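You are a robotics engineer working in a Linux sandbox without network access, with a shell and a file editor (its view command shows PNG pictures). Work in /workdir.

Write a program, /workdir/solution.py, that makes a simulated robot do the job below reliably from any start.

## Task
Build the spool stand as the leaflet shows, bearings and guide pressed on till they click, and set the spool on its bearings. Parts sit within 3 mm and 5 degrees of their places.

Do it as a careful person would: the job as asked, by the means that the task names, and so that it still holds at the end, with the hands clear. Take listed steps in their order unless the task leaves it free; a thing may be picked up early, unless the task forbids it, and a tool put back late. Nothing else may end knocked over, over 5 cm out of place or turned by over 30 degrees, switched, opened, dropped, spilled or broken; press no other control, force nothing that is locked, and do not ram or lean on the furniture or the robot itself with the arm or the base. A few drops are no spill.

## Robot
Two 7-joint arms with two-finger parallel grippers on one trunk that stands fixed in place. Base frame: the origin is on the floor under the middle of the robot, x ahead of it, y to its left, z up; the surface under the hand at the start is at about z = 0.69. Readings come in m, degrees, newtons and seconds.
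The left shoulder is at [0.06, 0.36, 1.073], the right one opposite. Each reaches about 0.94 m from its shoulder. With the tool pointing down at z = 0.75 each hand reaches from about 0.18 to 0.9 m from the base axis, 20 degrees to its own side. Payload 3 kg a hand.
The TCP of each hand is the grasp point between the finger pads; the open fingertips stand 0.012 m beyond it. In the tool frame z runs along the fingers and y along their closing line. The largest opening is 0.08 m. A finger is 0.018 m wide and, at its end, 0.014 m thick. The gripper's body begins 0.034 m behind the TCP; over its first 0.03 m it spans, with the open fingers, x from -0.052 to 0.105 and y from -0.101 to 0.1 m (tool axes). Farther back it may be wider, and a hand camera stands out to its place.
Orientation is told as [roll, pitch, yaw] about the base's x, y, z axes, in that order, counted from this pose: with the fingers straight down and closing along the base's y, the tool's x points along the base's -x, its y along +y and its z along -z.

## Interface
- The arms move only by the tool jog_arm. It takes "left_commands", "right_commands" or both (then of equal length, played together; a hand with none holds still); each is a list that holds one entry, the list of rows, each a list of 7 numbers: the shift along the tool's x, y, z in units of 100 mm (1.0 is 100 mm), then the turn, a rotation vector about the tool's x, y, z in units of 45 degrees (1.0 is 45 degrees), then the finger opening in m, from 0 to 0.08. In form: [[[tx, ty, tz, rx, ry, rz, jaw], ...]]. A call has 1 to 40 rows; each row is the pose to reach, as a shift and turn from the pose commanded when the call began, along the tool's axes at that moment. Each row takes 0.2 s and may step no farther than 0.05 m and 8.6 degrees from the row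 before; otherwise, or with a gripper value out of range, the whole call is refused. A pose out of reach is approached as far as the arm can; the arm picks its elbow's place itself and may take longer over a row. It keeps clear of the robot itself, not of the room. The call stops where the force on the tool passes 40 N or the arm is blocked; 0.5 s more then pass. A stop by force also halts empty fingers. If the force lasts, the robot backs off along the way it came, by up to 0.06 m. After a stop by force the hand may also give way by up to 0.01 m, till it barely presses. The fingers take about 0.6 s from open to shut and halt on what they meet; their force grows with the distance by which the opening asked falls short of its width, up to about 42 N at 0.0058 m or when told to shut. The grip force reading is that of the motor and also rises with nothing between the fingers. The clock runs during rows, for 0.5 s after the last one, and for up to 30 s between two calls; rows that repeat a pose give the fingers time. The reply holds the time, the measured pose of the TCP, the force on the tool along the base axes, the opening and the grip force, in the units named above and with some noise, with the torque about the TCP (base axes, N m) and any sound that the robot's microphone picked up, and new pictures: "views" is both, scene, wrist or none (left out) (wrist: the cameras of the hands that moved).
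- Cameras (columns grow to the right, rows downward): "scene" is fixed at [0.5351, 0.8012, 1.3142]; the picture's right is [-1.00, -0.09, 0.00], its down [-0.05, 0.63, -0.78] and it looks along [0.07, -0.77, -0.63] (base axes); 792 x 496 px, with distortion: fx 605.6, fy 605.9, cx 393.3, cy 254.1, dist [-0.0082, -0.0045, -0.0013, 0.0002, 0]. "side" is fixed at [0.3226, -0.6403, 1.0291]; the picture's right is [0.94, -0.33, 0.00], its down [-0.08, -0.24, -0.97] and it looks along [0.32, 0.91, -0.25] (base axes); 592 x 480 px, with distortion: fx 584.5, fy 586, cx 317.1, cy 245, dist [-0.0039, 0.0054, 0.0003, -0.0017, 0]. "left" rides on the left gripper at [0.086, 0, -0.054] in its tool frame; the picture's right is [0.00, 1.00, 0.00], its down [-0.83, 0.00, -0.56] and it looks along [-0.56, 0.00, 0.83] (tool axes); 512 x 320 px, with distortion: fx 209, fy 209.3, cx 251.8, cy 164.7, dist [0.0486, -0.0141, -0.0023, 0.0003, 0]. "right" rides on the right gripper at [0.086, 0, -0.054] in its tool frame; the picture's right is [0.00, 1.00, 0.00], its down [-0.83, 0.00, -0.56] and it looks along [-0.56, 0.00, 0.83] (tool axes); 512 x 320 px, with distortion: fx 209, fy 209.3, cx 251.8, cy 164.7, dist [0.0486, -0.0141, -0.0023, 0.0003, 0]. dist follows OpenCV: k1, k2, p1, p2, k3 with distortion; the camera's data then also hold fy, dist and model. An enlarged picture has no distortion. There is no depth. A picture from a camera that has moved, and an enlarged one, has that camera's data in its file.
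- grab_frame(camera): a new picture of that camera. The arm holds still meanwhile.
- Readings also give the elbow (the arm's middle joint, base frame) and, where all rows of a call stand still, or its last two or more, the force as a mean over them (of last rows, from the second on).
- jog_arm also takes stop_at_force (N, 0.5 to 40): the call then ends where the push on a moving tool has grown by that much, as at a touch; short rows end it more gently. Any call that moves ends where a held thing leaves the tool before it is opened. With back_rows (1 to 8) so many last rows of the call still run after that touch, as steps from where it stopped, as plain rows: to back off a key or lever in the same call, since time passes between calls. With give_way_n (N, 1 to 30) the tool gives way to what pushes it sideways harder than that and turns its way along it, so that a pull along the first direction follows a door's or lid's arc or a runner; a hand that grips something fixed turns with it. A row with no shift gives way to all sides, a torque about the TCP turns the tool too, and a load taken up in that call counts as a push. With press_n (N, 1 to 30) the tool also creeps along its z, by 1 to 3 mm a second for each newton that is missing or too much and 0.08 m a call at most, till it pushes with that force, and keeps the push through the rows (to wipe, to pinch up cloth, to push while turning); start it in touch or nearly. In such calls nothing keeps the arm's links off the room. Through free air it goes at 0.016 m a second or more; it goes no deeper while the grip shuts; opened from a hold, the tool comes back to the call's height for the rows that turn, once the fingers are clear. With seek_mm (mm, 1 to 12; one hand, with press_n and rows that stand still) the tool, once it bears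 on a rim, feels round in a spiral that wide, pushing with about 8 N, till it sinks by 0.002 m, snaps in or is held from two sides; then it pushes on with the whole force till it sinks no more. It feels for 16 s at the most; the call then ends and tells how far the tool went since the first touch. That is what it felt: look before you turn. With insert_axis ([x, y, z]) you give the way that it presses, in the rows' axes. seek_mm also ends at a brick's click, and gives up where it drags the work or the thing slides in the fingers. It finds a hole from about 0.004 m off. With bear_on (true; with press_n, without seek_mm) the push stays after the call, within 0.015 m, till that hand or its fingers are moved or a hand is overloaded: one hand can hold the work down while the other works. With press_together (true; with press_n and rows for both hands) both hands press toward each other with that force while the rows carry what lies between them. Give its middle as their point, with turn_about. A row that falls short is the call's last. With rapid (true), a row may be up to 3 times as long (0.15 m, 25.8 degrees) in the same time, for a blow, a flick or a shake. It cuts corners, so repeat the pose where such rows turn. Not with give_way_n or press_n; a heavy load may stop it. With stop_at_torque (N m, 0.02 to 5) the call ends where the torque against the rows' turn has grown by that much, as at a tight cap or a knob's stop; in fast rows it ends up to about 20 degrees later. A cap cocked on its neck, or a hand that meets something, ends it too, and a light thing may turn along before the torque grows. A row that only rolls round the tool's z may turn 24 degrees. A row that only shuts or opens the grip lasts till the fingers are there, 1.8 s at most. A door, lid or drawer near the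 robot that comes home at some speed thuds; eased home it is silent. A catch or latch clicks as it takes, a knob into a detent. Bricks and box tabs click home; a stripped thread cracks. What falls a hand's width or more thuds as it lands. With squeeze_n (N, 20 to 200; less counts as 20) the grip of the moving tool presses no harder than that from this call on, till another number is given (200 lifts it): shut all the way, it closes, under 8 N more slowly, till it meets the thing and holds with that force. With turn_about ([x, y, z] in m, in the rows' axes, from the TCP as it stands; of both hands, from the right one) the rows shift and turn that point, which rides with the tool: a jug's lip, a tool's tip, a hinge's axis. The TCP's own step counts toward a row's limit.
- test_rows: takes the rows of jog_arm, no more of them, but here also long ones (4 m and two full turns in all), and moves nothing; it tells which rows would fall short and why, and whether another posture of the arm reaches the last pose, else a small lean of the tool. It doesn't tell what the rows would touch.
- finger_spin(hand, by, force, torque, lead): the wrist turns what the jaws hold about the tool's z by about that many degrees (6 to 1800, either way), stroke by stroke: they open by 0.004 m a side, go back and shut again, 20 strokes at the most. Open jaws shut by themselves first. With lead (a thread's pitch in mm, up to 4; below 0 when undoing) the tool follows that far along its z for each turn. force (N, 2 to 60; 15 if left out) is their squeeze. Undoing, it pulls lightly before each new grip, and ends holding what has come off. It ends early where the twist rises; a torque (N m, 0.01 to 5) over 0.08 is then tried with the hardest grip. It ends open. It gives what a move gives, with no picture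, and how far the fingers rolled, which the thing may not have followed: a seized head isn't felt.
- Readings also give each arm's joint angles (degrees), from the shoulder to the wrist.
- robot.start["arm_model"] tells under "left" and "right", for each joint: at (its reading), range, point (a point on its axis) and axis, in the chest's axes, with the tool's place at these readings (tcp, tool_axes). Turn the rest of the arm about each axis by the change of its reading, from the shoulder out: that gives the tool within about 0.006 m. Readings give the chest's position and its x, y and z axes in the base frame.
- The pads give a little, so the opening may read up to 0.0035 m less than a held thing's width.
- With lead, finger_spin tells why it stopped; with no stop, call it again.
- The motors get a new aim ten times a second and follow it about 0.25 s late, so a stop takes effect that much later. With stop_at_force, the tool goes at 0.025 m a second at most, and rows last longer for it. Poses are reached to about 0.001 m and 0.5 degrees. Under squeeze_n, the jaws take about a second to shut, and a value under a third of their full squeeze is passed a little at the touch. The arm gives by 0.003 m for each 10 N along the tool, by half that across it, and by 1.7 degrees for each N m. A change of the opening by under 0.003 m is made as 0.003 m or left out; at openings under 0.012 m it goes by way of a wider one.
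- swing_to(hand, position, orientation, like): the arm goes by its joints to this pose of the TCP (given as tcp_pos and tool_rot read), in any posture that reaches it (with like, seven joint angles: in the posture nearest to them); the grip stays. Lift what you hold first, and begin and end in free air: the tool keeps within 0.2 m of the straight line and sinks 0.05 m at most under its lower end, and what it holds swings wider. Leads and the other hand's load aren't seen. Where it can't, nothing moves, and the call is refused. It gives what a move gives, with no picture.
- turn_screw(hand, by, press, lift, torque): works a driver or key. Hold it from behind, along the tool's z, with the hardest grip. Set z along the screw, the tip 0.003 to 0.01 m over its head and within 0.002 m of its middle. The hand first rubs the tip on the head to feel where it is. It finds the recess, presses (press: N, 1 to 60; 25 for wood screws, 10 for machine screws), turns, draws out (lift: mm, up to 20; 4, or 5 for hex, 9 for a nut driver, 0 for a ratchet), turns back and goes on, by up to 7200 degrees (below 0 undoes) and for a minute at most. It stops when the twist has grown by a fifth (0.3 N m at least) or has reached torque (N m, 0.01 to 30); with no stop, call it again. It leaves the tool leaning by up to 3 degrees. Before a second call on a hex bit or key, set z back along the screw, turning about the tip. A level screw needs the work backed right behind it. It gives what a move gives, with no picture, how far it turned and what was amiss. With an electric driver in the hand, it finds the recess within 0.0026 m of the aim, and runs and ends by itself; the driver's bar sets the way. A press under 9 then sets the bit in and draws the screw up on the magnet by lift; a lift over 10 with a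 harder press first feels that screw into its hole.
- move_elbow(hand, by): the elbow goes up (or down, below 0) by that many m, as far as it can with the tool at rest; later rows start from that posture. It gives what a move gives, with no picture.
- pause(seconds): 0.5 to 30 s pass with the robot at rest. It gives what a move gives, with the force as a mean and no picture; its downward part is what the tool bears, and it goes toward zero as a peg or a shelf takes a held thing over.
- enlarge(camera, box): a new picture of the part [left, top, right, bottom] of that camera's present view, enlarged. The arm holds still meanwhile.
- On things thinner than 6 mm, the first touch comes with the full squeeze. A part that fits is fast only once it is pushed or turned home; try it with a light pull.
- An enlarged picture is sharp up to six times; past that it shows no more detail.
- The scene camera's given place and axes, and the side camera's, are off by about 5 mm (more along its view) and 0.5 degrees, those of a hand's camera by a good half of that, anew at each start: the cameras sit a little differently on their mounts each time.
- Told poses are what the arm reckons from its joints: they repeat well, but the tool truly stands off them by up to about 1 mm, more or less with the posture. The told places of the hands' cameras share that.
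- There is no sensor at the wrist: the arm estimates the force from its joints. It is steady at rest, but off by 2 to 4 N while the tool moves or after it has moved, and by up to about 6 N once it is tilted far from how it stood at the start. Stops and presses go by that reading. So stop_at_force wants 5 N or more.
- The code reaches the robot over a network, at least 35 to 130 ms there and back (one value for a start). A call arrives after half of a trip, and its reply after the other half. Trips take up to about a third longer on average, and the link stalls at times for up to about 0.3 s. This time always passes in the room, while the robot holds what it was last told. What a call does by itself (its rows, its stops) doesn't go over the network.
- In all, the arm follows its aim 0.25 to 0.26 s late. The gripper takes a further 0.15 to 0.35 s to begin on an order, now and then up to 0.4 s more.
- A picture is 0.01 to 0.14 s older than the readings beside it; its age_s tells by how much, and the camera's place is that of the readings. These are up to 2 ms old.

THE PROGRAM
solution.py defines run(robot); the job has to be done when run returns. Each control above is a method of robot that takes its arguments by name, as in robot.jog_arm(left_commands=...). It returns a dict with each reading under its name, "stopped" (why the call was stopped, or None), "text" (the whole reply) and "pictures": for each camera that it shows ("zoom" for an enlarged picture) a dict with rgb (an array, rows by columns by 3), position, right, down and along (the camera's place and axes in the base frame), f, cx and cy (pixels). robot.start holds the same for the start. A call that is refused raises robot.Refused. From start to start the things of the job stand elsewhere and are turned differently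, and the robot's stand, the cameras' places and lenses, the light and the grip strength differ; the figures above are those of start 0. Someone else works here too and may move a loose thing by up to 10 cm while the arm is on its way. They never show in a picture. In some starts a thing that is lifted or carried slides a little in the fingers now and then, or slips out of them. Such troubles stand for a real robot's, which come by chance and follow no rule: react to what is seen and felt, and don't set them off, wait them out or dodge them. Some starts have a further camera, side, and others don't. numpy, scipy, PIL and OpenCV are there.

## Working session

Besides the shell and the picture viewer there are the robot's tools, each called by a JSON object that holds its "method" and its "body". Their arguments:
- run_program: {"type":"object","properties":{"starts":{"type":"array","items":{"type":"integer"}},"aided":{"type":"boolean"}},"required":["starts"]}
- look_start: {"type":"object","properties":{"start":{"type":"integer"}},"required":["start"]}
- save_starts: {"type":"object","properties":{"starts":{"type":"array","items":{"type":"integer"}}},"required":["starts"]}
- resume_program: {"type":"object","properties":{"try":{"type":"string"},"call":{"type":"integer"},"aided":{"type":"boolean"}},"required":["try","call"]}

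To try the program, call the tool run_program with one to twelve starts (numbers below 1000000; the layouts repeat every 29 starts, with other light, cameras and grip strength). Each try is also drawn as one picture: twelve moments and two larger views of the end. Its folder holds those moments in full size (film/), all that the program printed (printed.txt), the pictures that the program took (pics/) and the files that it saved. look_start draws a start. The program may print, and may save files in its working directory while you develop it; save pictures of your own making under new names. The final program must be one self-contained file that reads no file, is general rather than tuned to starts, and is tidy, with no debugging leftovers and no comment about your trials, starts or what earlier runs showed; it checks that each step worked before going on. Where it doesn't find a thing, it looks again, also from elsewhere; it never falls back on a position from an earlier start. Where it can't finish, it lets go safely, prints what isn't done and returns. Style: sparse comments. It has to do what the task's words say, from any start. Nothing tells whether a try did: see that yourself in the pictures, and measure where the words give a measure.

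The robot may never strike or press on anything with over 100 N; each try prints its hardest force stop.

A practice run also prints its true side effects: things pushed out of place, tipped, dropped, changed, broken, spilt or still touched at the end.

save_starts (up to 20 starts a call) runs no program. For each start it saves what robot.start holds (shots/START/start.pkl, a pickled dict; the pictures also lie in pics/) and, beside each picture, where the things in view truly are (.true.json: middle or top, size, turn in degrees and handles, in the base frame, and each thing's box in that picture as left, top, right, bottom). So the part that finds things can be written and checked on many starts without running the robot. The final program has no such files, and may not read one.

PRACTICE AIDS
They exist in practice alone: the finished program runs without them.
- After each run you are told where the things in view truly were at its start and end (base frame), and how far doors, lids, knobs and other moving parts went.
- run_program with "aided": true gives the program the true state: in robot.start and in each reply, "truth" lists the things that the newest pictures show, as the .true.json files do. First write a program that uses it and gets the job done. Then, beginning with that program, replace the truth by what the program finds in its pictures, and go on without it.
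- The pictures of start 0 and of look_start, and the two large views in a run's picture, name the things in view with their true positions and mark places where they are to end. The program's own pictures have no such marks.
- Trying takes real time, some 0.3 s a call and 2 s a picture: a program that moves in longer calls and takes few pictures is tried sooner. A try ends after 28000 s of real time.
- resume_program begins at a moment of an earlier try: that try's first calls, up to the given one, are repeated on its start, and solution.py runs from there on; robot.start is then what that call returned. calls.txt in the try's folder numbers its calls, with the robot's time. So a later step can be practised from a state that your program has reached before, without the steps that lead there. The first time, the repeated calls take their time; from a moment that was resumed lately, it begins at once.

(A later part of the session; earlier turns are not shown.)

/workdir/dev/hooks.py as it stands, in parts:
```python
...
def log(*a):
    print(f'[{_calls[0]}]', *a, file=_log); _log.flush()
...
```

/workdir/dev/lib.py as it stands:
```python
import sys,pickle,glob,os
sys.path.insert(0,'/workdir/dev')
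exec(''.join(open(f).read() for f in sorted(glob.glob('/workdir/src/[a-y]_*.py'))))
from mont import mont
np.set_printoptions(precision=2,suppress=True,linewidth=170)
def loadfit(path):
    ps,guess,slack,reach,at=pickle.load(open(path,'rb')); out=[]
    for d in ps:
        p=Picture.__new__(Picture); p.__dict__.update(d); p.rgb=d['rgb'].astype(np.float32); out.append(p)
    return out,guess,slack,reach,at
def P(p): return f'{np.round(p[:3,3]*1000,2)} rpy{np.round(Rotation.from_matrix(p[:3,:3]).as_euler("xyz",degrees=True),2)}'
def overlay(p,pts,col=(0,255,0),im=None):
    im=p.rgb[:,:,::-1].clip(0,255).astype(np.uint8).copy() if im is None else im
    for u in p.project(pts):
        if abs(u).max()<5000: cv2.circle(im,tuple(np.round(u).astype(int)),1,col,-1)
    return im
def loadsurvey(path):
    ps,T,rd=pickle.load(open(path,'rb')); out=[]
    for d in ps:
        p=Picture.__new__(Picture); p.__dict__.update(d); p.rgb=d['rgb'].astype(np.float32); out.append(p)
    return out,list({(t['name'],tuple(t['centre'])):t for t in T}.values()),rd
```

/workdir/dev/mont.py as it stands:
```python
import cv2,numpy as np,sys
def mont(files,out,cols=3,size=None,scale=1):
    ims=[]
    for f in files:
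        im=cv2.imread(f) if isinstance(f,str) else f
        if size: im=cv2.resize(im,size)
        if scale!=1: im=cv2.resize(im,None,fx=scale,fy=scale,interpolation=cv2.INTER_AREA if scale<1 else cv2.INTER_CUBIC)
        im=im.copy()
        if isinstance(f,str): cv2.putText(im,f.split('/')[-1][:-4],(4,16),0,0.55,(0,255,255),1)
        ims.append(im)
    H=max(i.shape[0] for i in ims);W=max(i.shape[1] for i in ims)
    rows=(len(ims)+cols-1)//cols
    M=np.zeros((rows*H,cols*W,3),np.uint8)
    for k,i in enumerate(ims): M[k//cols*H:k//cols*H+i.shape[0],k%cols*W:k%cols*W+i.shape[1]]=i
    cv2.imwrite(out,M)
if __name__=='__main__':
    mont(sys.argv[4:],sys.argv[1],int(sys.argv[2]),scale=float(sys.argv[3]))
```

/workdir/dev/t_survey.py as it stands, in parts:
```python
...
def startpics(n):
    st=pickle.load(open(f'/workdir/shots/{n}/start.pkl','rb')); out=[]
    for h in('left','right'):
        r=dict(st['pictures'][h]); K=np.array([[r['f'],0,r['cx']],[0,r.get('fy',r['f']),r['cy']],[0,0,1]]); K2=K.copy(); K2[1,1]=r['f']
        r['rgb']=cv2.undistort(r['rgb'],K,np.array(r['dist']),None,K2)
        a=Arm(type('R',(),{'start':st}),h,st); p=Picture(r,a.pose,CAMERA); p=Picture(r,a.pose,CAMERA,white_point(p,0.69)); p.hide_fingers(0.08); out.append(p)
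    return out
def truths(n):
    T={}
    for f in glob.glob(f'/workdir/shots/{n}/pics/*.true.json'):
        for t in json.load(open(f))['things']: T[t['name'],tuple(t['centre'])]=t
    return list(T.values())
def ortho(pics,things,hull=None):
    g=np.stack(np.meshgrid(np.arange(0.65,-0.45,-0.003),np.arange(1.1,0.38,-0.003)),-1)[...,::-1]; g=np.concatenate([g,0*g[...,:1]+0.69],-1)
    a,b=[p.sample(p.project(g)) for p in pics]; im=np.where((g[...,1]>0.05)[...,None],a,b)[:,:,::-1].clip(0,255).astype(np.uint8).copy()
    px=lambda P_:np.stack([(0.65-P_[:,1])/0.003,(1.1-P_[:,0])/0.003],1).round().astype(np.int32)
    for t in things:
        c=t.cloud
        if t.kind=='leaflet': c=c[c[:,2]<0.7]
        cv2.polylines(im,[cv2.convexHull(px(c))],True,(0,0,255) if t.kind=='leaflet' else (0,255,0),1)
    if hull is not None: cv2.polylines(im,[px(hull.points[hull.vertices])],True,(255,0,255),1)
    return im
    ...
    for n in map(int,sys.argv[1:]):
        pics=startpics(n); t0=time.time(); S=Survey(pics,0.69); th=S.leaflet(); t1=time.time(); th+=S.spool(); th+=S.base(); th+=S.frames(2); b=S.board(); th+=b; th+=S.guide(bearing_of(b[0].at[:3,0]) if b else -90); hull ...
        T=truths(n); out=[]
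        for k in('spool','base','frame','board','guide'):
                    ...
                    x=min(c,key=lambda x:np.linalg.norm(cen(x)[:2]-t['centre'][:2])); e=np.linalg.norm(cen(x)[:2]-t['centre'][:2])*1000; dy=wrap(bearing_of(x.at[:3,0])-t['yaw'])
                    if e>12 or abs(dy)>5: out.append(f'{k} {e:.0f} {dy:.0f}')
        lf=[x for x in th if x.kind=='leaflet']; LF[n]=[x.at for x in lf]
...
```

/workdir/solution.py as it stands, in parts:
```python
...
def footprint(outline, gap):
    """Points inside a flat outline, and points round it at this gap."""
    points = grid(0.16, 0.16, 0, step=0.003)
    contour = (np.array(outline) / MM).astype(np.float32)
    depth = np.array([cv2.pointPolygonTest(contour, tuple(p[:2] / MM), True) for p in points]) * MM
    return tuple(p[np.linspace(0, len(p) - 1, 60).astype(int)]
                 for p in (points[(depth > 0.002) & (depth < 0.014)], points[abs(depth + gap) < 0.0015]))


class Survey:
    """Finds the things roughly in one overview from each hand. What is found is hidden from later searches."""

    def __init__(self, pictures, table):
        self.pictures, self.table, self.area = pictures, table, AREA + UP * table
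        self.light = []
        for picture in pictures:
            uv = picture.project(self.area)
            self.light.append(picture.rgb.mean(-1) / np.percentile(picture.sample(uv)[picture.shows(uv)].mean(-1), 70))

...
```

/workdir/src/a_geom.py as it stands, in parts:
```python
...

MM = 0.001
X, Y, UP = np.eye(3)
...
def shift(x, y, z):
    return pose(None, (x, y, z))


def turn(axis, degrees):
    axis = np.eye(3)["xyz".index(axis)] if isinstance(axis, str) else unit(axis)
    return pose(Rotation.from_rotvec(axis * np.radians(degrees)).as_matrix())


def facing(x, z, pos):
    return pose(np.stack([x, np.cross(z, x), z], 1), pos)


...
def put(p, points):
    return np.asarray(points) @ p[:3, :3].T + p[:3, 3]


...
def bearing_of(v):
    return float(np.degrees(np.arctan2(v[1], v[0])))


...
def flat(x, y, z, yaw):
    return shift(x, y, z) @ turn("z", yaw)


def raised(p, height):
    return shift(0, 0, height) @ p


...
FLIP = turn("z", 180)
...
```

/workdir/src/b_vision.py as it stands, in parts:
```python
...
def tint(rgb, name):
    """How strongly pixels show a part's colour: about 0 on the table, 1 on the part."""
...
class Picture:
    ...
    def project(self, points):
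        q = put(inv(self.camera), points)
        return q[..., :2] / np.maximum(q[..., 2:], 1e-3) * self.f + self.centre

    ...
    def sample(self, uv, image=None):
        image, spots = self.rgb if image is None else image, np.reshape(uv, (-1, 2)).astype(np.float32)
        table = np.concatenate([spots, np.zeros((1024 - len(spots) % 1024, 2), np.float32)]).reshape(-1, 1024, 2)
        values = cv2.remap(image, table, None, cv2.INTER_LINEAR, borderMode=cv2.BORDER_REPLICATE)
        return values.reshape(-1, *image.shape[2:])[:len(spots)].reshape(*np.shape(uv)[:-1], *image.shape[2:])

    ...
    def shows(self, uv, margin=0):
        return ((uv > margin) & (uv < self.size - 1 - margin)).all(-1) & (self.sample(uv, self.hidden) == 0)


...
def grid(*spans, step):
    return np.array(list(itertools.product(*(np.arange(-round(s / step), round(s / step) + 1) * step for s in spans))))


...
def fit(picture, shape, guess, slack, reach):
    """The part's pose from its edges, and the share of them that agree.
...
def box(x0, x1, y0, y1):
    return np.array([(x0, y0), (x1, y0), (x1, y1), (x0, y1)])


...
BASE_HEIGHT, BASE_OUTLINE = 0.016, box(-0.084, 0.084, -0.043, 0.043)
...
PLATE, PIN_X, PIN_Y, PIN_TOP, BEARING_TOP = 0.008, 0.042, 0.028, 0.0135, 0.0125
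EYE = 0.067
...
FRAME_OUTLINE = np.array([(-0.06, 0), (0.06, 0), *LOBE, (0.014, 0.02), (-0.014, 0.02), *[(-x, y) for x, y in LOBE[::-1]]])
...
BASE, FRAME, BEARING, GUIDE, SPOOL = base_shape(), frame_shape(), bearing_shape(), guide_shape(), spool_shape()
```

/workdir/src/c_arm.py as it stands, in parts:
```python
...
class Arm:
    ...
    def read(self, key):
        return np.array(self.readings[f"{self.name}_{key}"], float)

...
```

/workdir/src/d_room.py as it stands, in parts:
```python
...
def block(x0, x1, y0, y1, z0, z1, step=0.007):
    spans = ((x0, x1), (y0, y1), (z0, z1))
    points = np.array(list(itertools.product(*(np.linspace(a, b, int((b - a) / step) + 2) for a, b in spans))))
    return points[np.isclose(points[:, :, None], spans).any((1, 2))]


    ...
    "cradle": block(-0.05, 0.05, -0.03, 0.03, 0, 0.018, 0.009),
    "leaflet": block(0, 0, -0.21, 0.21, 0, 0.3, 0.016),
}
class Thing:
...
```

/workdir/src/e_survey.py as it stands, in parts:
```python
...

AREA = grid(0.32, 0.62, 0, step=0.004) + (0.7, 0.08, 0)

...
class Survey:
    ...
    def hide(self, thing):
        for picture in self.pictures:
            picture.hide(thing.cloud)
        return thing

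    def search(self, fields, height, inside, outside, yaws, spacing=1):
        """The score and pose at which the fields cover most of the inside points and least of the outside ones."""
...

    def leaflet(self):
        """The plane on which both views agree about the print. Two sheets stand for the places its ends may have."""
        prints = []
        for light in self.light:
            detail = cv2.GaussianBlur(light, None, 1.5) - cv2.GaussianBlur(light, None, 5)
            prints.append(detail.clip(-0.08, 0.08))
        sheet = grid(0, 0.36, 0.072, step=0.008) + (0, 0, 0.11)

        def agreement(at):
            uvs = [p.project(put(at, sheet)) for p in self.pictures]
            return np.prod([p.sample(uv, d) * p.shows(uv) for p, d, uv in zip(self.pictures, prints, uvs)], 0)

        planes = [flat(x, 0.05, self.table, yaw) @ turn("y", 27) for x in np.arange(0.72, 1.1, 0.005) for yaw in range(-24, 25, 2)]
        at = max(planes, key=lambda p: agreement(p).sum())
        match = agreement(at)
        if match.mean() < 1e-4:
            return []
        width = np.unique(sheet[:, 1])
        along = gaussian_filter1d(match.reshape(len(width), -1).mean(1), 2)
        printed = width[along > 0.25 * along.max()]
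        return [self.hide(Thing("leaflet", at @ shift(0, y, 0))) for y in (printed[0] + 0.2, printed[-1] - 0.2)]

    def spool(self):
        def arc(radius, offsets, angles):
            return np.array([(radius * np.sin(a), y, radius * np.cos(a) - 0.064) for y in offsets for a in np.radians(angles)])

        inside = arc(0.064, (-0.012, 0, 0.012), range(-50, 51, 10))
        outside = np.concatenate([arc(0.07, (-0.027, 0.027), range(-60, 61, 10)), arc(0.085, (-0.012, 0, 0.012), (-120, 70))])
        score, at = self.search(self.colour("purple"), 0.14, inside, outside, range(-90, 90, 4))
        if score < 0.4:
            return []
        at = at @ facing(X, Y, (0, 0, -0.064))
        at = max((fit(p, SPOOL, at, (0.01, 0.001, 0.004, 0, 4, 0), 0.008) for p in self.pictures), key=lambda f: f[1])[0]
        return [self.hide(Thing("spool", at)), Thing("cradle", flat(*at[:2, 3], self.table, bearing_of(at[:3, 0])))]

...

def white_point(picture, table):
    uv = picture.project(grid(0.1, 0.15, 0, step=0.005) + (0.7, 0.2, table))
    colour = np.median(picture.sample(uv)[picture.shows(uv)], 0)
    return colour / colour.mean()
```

View /workdir/pics/a.png

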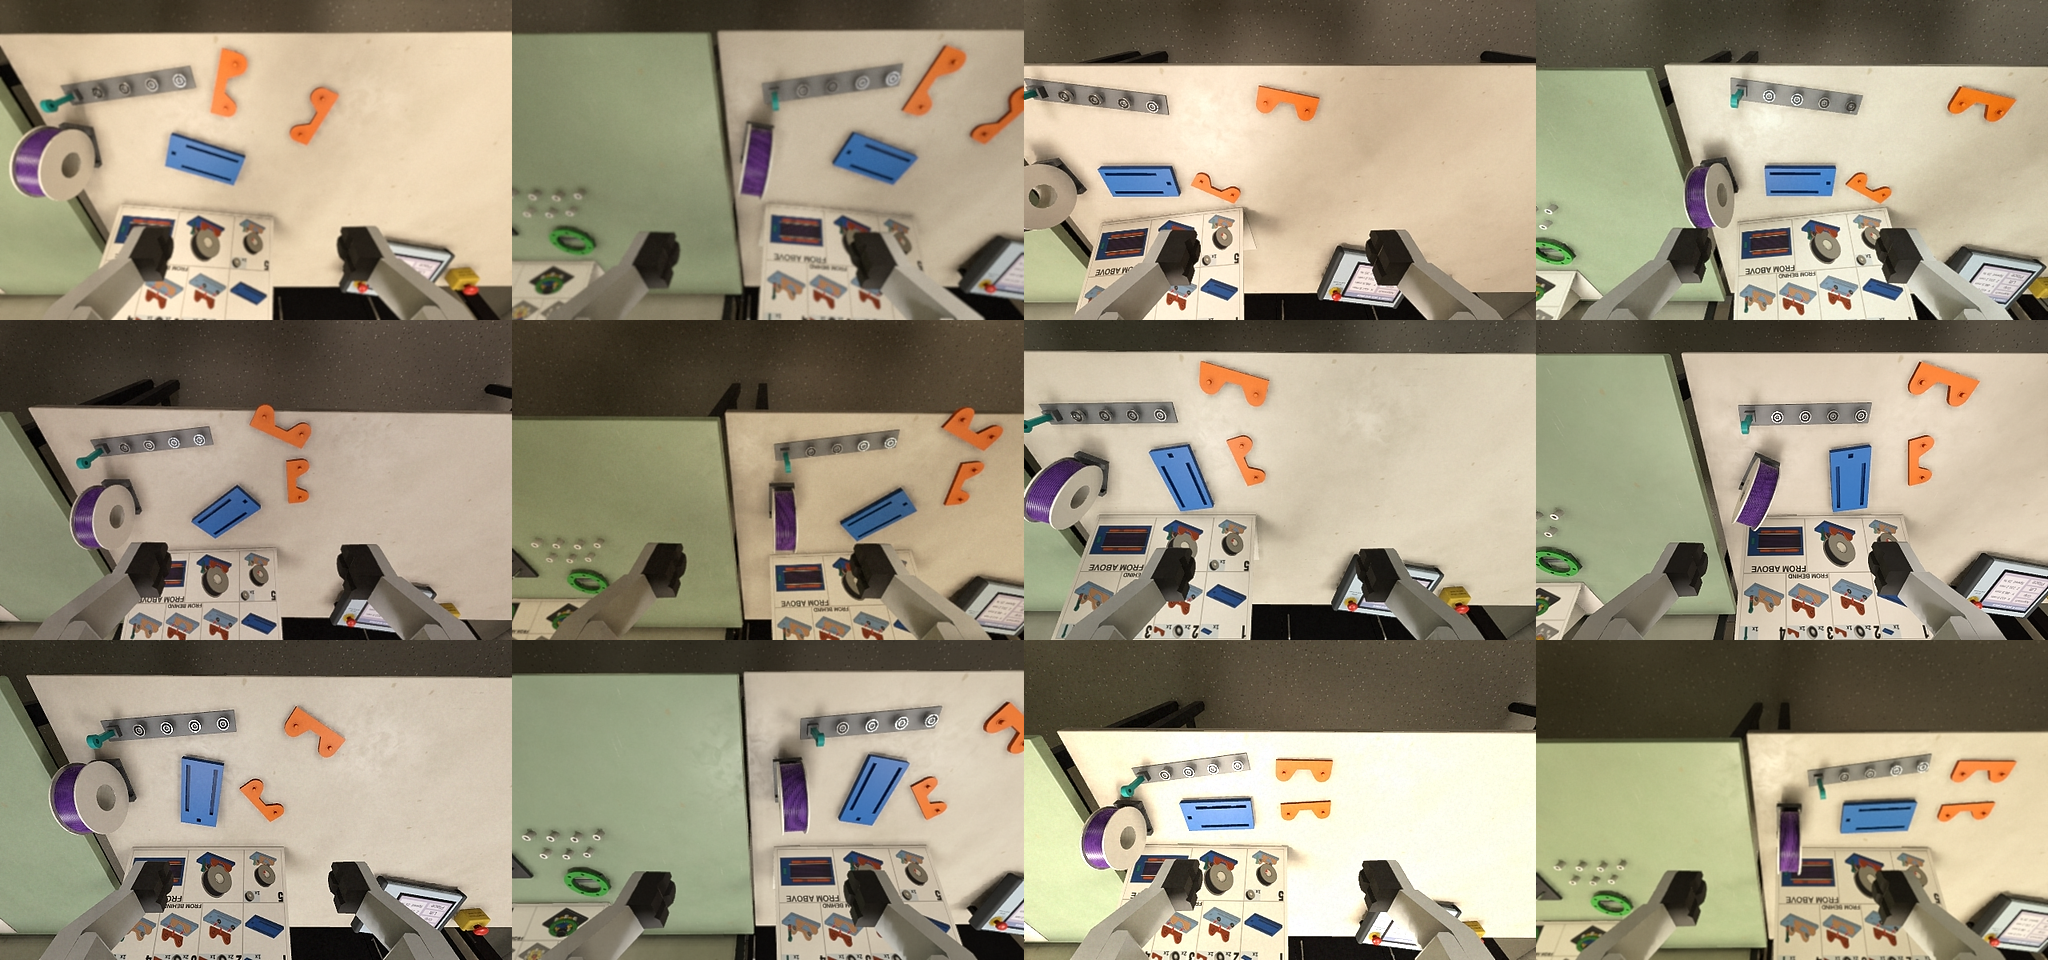

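```bash
cd /workdir/dev; python3 - <<'EOF'
from lib import *
ims=[]
g=np.stack(np.meshgrid(np.arange(0.45,-0.35,-0.002),np.arange(1.05,0.72,-0.002)),-1)[...,::-1]; g=np.concatenate([g,0*g[...,:1]+0.69],-1)
for n in (29,31,34,35,38,40):
    ps,T,rd=loadsurvey(f'/workdir/runs/017_start{n}/survey.pkl')
    print(n,[(t['centre'],t['yaw']) for t in T if t['name']=='leaflet'])
    for p in ps:
        uv=p.project(g); o=p.sample(uv); ims.append(o[:,:,::-1].astype(np.uint8))
        l=np.log(p.rgb.mean(-1)+6); l=cv2.blur(l,(3,1))
        r=cv2.morphologyEx(l,cv2.MORPH_BLACKHAT,np.ones((7,1)))
        r=p.sample(uv,r)*p.shows(uv); ims.append(np.repeat((r/0.06*255).clip(0,255).astype(np.uint8)[...,None],3,2))
mont(ims,'/workdir/pics/a.png',4)
EOF
```

```text
29 []
31 [([0.986, -0.047, 0.823], -82.0)]
34 []
35 []
38 []
40 []
```

View /workdir/pics/a.png

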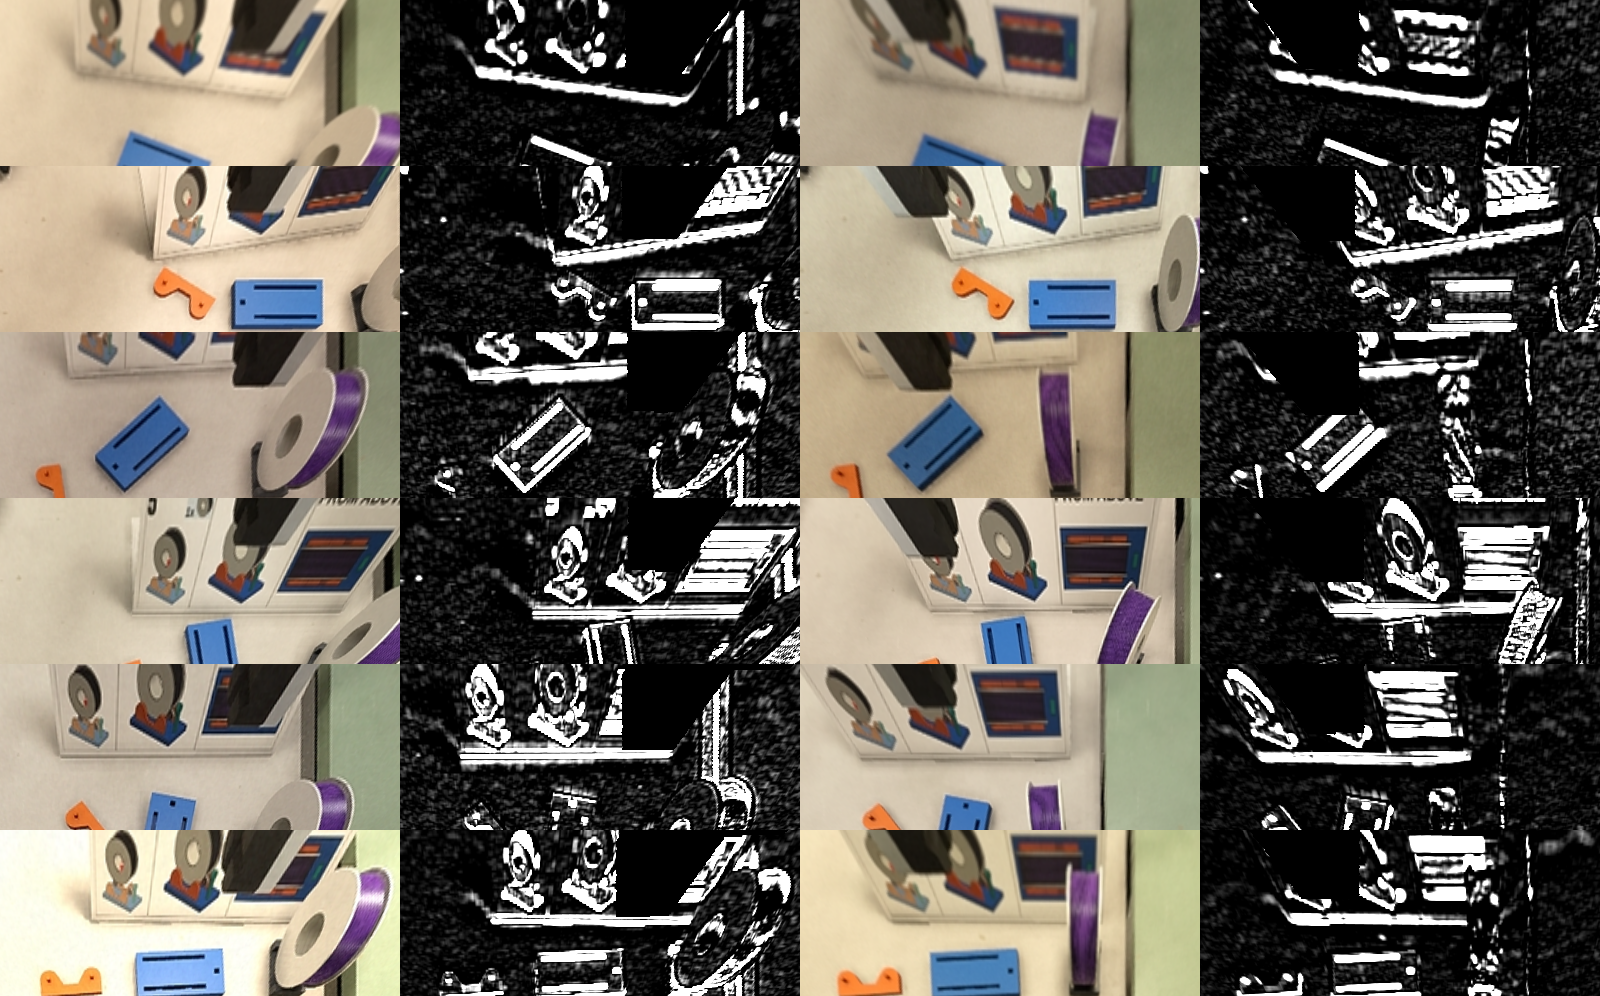

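```bash
cd /workdir; python3 - <<'EOF'
s=open('src/e_survey.py').read()
a=s.index('    def leaflet(self):'); b=s.index('    def spool(self):')
s=s[:a]+'''    def leaflet(self):
        """Found by the fine dark line along its foot."""
        lines = []
        for picture, light in zip(self.pictures, self.light):
            ridge = cv2.morphologyEx(np.log(cv2.blur(light, (3, 1)) + 0.03), cv2.MORPH_BLACKHAT, np.ones((7, 1)))
            lines.append((ridge / 0.05).clip(0, 1) * (light > 0.5))
        foot = grid(0, 0.21, 0, step=0.007)
        score, at = self.search(lines, 0, foot, foot - 0.012 * X, np.arange(-25, 25), 3)
        return [self.hide(Thing("leaflet", at @ turn("y", LEAFLET_LEAN)))] if score > 0.3 else []

'''+s[b:]
a=s.index('def white_point')
s=s[:a]+'''def white_point(picture, table):
    uv = picture.project(grid(0.1, 0.25, 0, step=0.005) + (0.72, 0.25, table))
    colours = picture.sample(uv)[picture.shows(uv)]
    colour = np.median(colours[colours.min(1) >= np.median(colours.min(1))], 0)
    return colour / colour.mean()
'''
s=s.replace('AREA = grid(0.32, 0.62, 0, step=0.004) + (0.7, 0.08, 0)','AREA = grid(0.32, 0.62, 0, step=0.004) + (0.72, 0.16, 0)\nLEAFLET_LEAN = 27')
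open('src/e_survey.py','w').write(s)
s=open('src/d_room.py').read()
s=s.replace('block(0, 0, -0.21, 0.21, 0, 0.3, 0.016)','block(0, 0, -0.23, 0.23, 0, 0.3, 0.012)')
open('src/d_room.py','w').write(s)
s=open('dev/t_survey.py').read()
s=s.replace("pics=startpics(n); t0","pics,T=get(n); t0").replace("T=truths(n); out","out")
s=s.replace("def ortho(","""def get(n):
    if n<29: return startpics(n),truths(n)
    ps,T,_=loadsurvey(sorted(glob.glob(f'/workdir/runs/*_start{n}/survey.pkl'))[-1])
    for p in ps: p.rgb=(p.rgb/white_point(p,0.69)).astype(np.float32)
    return ps,T
def ortho(""").replace("np.arange(0.65,-0.45,-0.003)","np.arange(0.8,-0.45,-0.003)").replace("(0.65-P_","(0.8-P_")
open('dev/t_survey.py','w').write(s)
EOF
cd dev; python3 t_survey.py $(seq 29 40)
```

```text
29 0.9 5.1 [([0.868, 0.088], -9)] []
30 0.5 3.2 [([0.92, 0.032], 4)] []
31 0.7 2.6 [([0.888, -0.068], 10)] ['spool 46 -15', 'board 269 -83', 'guide 5 -83']
32 0.5 3.4 [([0.88, 0.036], 4)] ['spool 51 -6']
33 0.7 4.1 [([0.964, 0.088], -17)] []
34 0.7 3.5 [([0.964, 0.076], 7)] []
35 1.0 4.4 [([0.82, -0.02], 1)] []
36 0.8 4.1 [([0.92, -0.048], -3)] []
37 0.8 4.1 [([0.924, 0.132], 5)] []
38 1.0 4.4 [([0.856, 0.124], 0)] ['board 849 -20', 'guide 5 -20']
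39 1.0 3.9 [([0.908, 0.156], -13)] []
40 0.8 5.1 [([0.868, 0.064], 0)] []
```

View /workdir/pics/a.png

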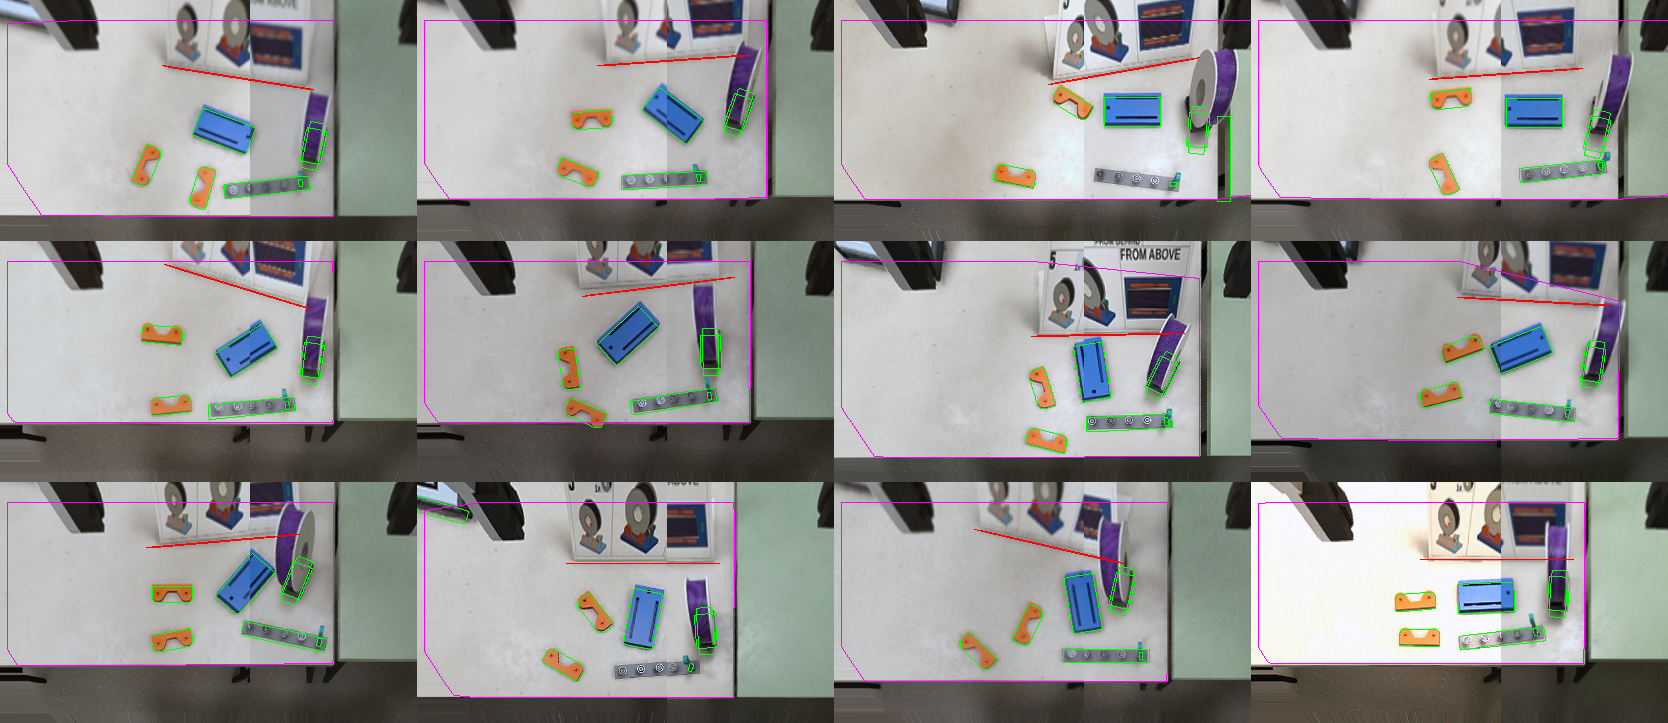

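```bash
cd /workdir; grep -h "heard" runs/01[0-5]*/log.txt | head -5 | cut -c1-330; python3 - <<'EOF'
import pickle,numpy as np
st=pickle.load(open('/workdir/shots/0/start.pkl','rb'))
for h in('left','right'): print(h,st['arm_model'][h]['range'])
print([k for k in st])
EOF
cat > src/e_survey.py <<'EOF'


# ---------------------------------------------------------------- the overview

AREA = grid(0.32, 0.64, 0, step=0.004) + (0.72, 0.18, TABLE)
LEAFLET_LEAN = 27
PEGS, PEG_HEIGHT, BOARD_HEIGHT = (-0.106, -0.053, 0, 0.053), 0.019, 0.004


def footprint(outline, gap):
    """Points inside a flat outline, and points round it at this gap."""
    points = grid(0.16, 0.16, 0, step=0.003)
    contour = (np.array(outline) / MM).astype(np.float32)
    depth = np.array([cv2.pointPolygonTest(contour, tuple(p[:2] / MM), True) for p in points]) * MM
    return tuple(p[np.linspace(0, len(p) - 1, 60).astype(int)]
                 for p in (points[(depth > 0.002) & (depth < 0.014)], points[abs(depth + gap) < 0.0015]))


def white_point(picture):
    uv = picture.project(grid(0.1, 0.25, 0, step=0.005) + (0.72, 0.25, TABLE))
    colours = picture.sample(uv)[picture.shows(uv)]
    colour = np.median(colours[colours.min(1) >= np.median(colours.min(1))], 0)
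    return colour / colour.mean()


class Survey:
    """Finds the things roughly in one overview from each hand. What is found is hidden from later searches."""

    def __init__(self, pictures):
        self.pictures, self.light, self.grey, self.bare = pictures, [], [], []
        for picture in pictures:
            rgb, uv = picture.rgb, picture.project(AREA)
            light = rgb.mean(-1) / np.percentile(picture.sample(uv)[picture.shows(uv)].mean(-1), 70)
            colour = np.ptp(rgb, axis=-1) / (rgb.max(-1) + 1)
            green = (rgb[..., 1] - rgb[..., ::2].max(-1)) / (rgb[..., 1] + 1)
            shade = 1 - light / (cv2.morphologyEx(light, cv2.MORPH_CLOSE, np.ones((35, 35))) + 0.01)
            self.light.append(light)
            self.grey.append(((shade - 0.12) / 0.15).clip(0, 1) * (colour < 0.4) * (light > 0.2))
            self.bare.append(((light > 0.55) & (shade < 0.15) & (colour < 0.16) & (green < 0.03)).astype(np.float32))

    def colour(self, name):
        return [((tint(p.rgb, name) - 0.3) / 0.35).clip(0, 1) for p in self.pictures]

    def look(self, fields, points):
        total, count = 0.0, 0
        for picture, field in zip(self.pictures, fields):
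            uv = picture.project(points)
            shown = picture.shows(uv)
            total, count = total + shown * picture.sample(uv, field), count + shown
        return total / np.maximum(count, 1)

    def hide(self, thing):
        for picture in self.pictures:
            picture.hide(thing.cloud)
        return thing

    def search(self, fields, height, inside, outside, yaws, spacing=1, others=None):
        """The score and pose at which the fields cover most inside points, and (the others) fewest outside ones."""
        seeds = AREA + UP * height
        seeds = seeds[self.look(fields, seeds) > 0.4][::spacing]
        best = (0.0, None)
        for yaw in yaws if len(seeds) else ():
            score = self.look(fields, seeds[:, None] + put(turn("z", yaw), inside)).mean(1)
            hopeful = np.argsort(-score)[:40]
            score = score[hopeful] - self.look(others or fields, seeds[hopeful, None] + put(turn("z", yaw), outside)).mean(1)
            if score.max() > best[0]:
                best = (score.max(), flat(*seeds[hopeful[score.argmax()]], yaw))
        return best

    def sharpen(self, shape, guess):
        return max((fit(p, shape, guess, (0.005, 0.005, 0.001, 0, 0, 4), 0.008) for p in self.pictures), key=lambda f: f[1])

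    def top(self):
        """The outline of the table top."""
        patch = (self.look(self.bare, AREA) > 0.4).reshape(len(np.unique(AREA[:, 0])), -1).astype(np.uint8)
        _, labels, stats, _ = cv2.connectedComponentsWithStats(cv2.morphologyEx(patch, cv2.MORPH_OPEN, np.ones((3, 3))))
        return ConvexHull(AREA[labels.ravel() == 1 + stats[1:, cv2.CC_STAT_AREA].argmax(), :2])

    def spool(self):
        def arc(radius, offsets, angles):
            return np.array([(radius * np.sin(a), y, radius * np.cos(a) - 0.064) for y in offsets for a in np.radians(angles)])

        inside = arc(0.064, (-0.012, 0, 0.012), range(-70, 41, 10))
        outside = np.concatenate([arc(0.07, (-0.027, 0.027), range(-60, 61, 10)), arc(0.085, (-0.012, 0, 0.012), (-120, 70))])
        score, at = self.search(self.colour("purple"), 0.14, inside, outside, range(-90, 90, 4))
        if score < 0.4:
            return []
        at = at @ facing(X, Y, (0, 0, -0.064))
        at = max((fit(p, SPOOL, at, (0.01, 0.001, 0.004, 0, 4, 0), 0.008) for p in self.pictures), key=lambda f: f[1])[0]
        return [self.hide(Thing("spool", at)), self.hide(Thing("cradle", flat(*at[:2, 3], TABLE, bearing_of(at[:3, 0]))))]

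    def leaflet(self):
        """Found by the fine dark line along its foot."""
        lines = []
        for light in self.light:
            ridge = cv2.morphologyEx(np.log(cv2.blur(light, (3, 1)) + 0.03), cv2.MORPH_BLACKHAT, np.ones((7, 1)))
            lines.append((ridge / 0.05).clip(0, 1) * (light > 0.5))
        foot = grid(0, 0.21, 0, step=0.007)
        score, at = self.search(lines, 0, foot, foot - 0.012 * X, range(-25, 26), 3)
        return [self.hide(Thing("leaflet", at @ turn("y", LEAFLET_LEAN)))] if score > 0.3 else []

    def base(self):
        score, at = self.search(self.colour("blue"), 0.009, *footprint(BASE_OUTLINE, 0.012), range(0, 180, 5), 3)
        if score < 0.3:
            return []
        at = raised(at, BASE_HEIGHT - 0.009)
        return [Thing("base", max((self.sharpen(BASE, at @ half) for half in (np.eye(4), FLIP)), key=lambda f: f[1])[0])]

    def frames(self, count):
        found, marks = [], footprint(FRAME_OUTLINE - (0, 0.01), 0.009)
        for _ in range(count):
            score, at = self.search(self.colour("orange"), PLATE / 2, *marks, range(0, 360, 6))
            if score > 0.4:
                found.append(self.hide(Thing("frame", self.sharpen(FRAME, at @ shift(0, -0.01, 0))[0])))
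        return found

    def board(self):
        marks = footprint(box(-0.128, 0.128, -0.02, 0.02), 0.008)
        score, at = self.search(self.grey, BOARD_HEIGHT, *marks, range(-180, 0, 2), 2, [1 - bare for bare in self.bare])
        return [Thing("board", at)] if score > 0.3 else []

    def guide(self, yaw):
        post = np.array([(0, 0, z) for z in np.arange(-0.045, 0.008, 0.003)])
        score, at = self.search(self.colour("teal"), EYE, post, np.array([(0, 0, 0.03), (0, 0, -0.08)]), [yaw])
        return [Thing("guide", at @ shift(0, 0, BOARD_HEIGHT - EYE))] if score > 0.4 else []
EOF
sed -i 's/^MM = 0.001$/MM, TABLE = 0.001, 0.69/' src/a_geom.py
python3 - <<'EOF'
s=open('/workdir/dev/t_survey.py').read()
s=s.replace("white_point(p,0.69)","white_point(p)").replace("Survey(pics,0.69); th=S.leaflet(); t1=time.time(); th+=S.spool();","Survey(pics); hull=S.top(); th=S.spool(); t1=time.time(); th+=S.leaflet();").replace("; hull=S.top()\n","\n").replace("e>12 or abs(dy)>5","e>8 or abs(dy)>3")
open('/workdir/dev/t_survey.py','w').write(s)
EOF
cd dev; python3 t_survey.py $(seq 29 40) $(seq 0 28)
```

```text
[50]     jog l t=64.2 [503.  208.5 718.2] [ 0.   0.2 90.2] F [-1.4  0.5  4. ] w 0.0096 {'stop_at_force': 33} heard: snap | stopped in row 22 (left hand): touch
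[60]     jog l t=81.5 [579.8 238.9 819.7] [   0.1  -44.9 -100.1] F [-1.4 -1.7 -0.5] w 0.0186  heard: thud
left [[-164.0, 164.0], [-99.0, 99.0], [-164.0, 164.0], [6.0, 174.0], [-164.0, 164.0], [-33.0, 179.0], [-209.0, 119.0]]
right [[-164.0, 164.0], [-99.0, 99.0], [-164.0, 164.0], [6.0, 174.0], [-164.0, 164.0], [-33.0, 179.0], [-209.0, 119.0]]
['stopped', 'text', 'time', 'left_tcp_pos', 'left_tool_rot', 'left_ft_force', 'left_moment', 'left_gripper_width', 'left_gripper_force', 'left_joint angles', 'left_elbow', 'right_tcp_pos', 'right_tool_rot', 'right_ft_force', 'right_moment', 'right_gripper_width', 'right_gripper_force', 'right_joint angles', 'right_elbow', 'chest position', 'chest axes', 'pictures', 'arm_model']
29 0.2 3.8 [([0.868, 0.092], -9)] []
30 0.2 4.4 [([0.92, 0.04], 5)] []
31 0.3 6.2 [([0.888, -0.068], 10)] ['spool 36 -12', 'board 235 7', 'guide 5 7']
32 0.2 4.4 [([0.88, 0.032], 4)] []
33 0.3 7.1 [([0.96, 0.076], -17)] []
34 0.3 7.1 [([0.972, 0.02], 8)] ['board 521 -7', 'guide 2 -7']
35 0.3 4.1 [([0.82, -0.02], 3)] ['board 160 -1']
36 0.3 3.5 [([0.92, -0.04], -3)] ['board 8 0']
37 0.3 8.4 [([0.924, 0.128], 5)] ['board 582 12', 'guide 1 12']
38 0.4 5.9 [([0.856, 0.116], 0)] []
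39 0.4 3.7 [([0.908, 0.152], -13)] []
40 0.2 6.1 [([0.868, 0.068], 0)] ['board 510 -6', 'guide 2 -6']
0 0.3 3.8 [([0.888, 0.172], -8)] []
1 0.3 3.9 [([0.924, 0.0], 9)] []
2 0.3 3.4 [([0.888, -0.072], 9)] ['guide 8 -1']
3 0.3 4.5 [([0.876, 0.04], 2)] ['spool 15 -0']
4 0.3 3.7 [([0.956, 0.076], -15)] []
5 0.2 3.7 [([0.616, -0.04], 7)] ['board 464 -97', 'guide MISSING']
6 0.2 3.6 [([0.824, -0.036], 1)] ['guide 8 -1']
7 0.4 4.5 [([0.912, -0.028], -5)] []
8 0.2 5.1 [([0.928, 0.144], 4)] ['spool MISSING']
9 0.3 3.7 [([0.856, 0.12], -1)] []
10 0.3 3.9 [([0.908, 0.16], -14)] []
11 0.4 4.1 [([0.868, 0.056], -2)] ['frame 9 -0']
12 0.3 3.4 [([0.972, 0.06], -8)] []
13 0.3 2.8 [([0.968, -0.116], 9)] ['board 8 1']
14 0.3 3.1 [([0.9, 0.016], -4)] []
15 0.4 3.6 [([0.94, -0.072], -1)] []
16 0.3 2.9 [([0.916, 0.1], 12)] ['guide 9 1']
17 0.3 3.4 [([0.868, -0.048], 0)] ['spool 41 12']
18 0.4 4.4 [([0.896, 0.096], -4)] []
19 0.4 5.7 [([0.908, 0.212], -1)] []
20 0.2 2.2 [([0.864, 0.036], 12)] ['frame 145 -51', 'board 979 -19', 'guide MISSING']
21 0.3 2.7 [([0.864, 0.068], -5)] ['guide 8 0']
22 0.4 6.7 [([1.016, 0.024], 5)] ['frame 9 -0', 'frame 9 -0']
23 0.4 4.5 [([0.9, 0.088], -2)] []
24 0.3 3.5 [([0.92, 0.132], 6)] []
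25 0.3 2.4 [([0.904, 0.012], -4)] ['guide 8 1']
26 0.3 6.0 [([0.992, 0.06], -1)] ['spool 57 0', 'guide 16 -2']
27 0.4 5.2 [([0.952, -0.004], 3)] ['spool 46 -10']
28 0.4 4.1 [([0.9, 0.128], 0)] []
```

```bash
cd /workdir/dev; python3 - <<'EOF'
from t_survey import *
ims=[]
for n in (31,34,37,40):
    pics,T=get(n); S=Survey(pics); S.spool(); S.leaflet(); S.frames(2)
    for p,g,b in zip(pics,S.grey,S.bare):
        ims.append(p.rgb[:,:,::-1].clip(0,255).astype(np.uint8)); ims.append((np.stack([b*0.6,g,p.hidden*0.6],-1)*255).astype(np.uint8))
mont(ims,'/workdir/pics/a.png',4)
EOF
```

```text
(no output)
```

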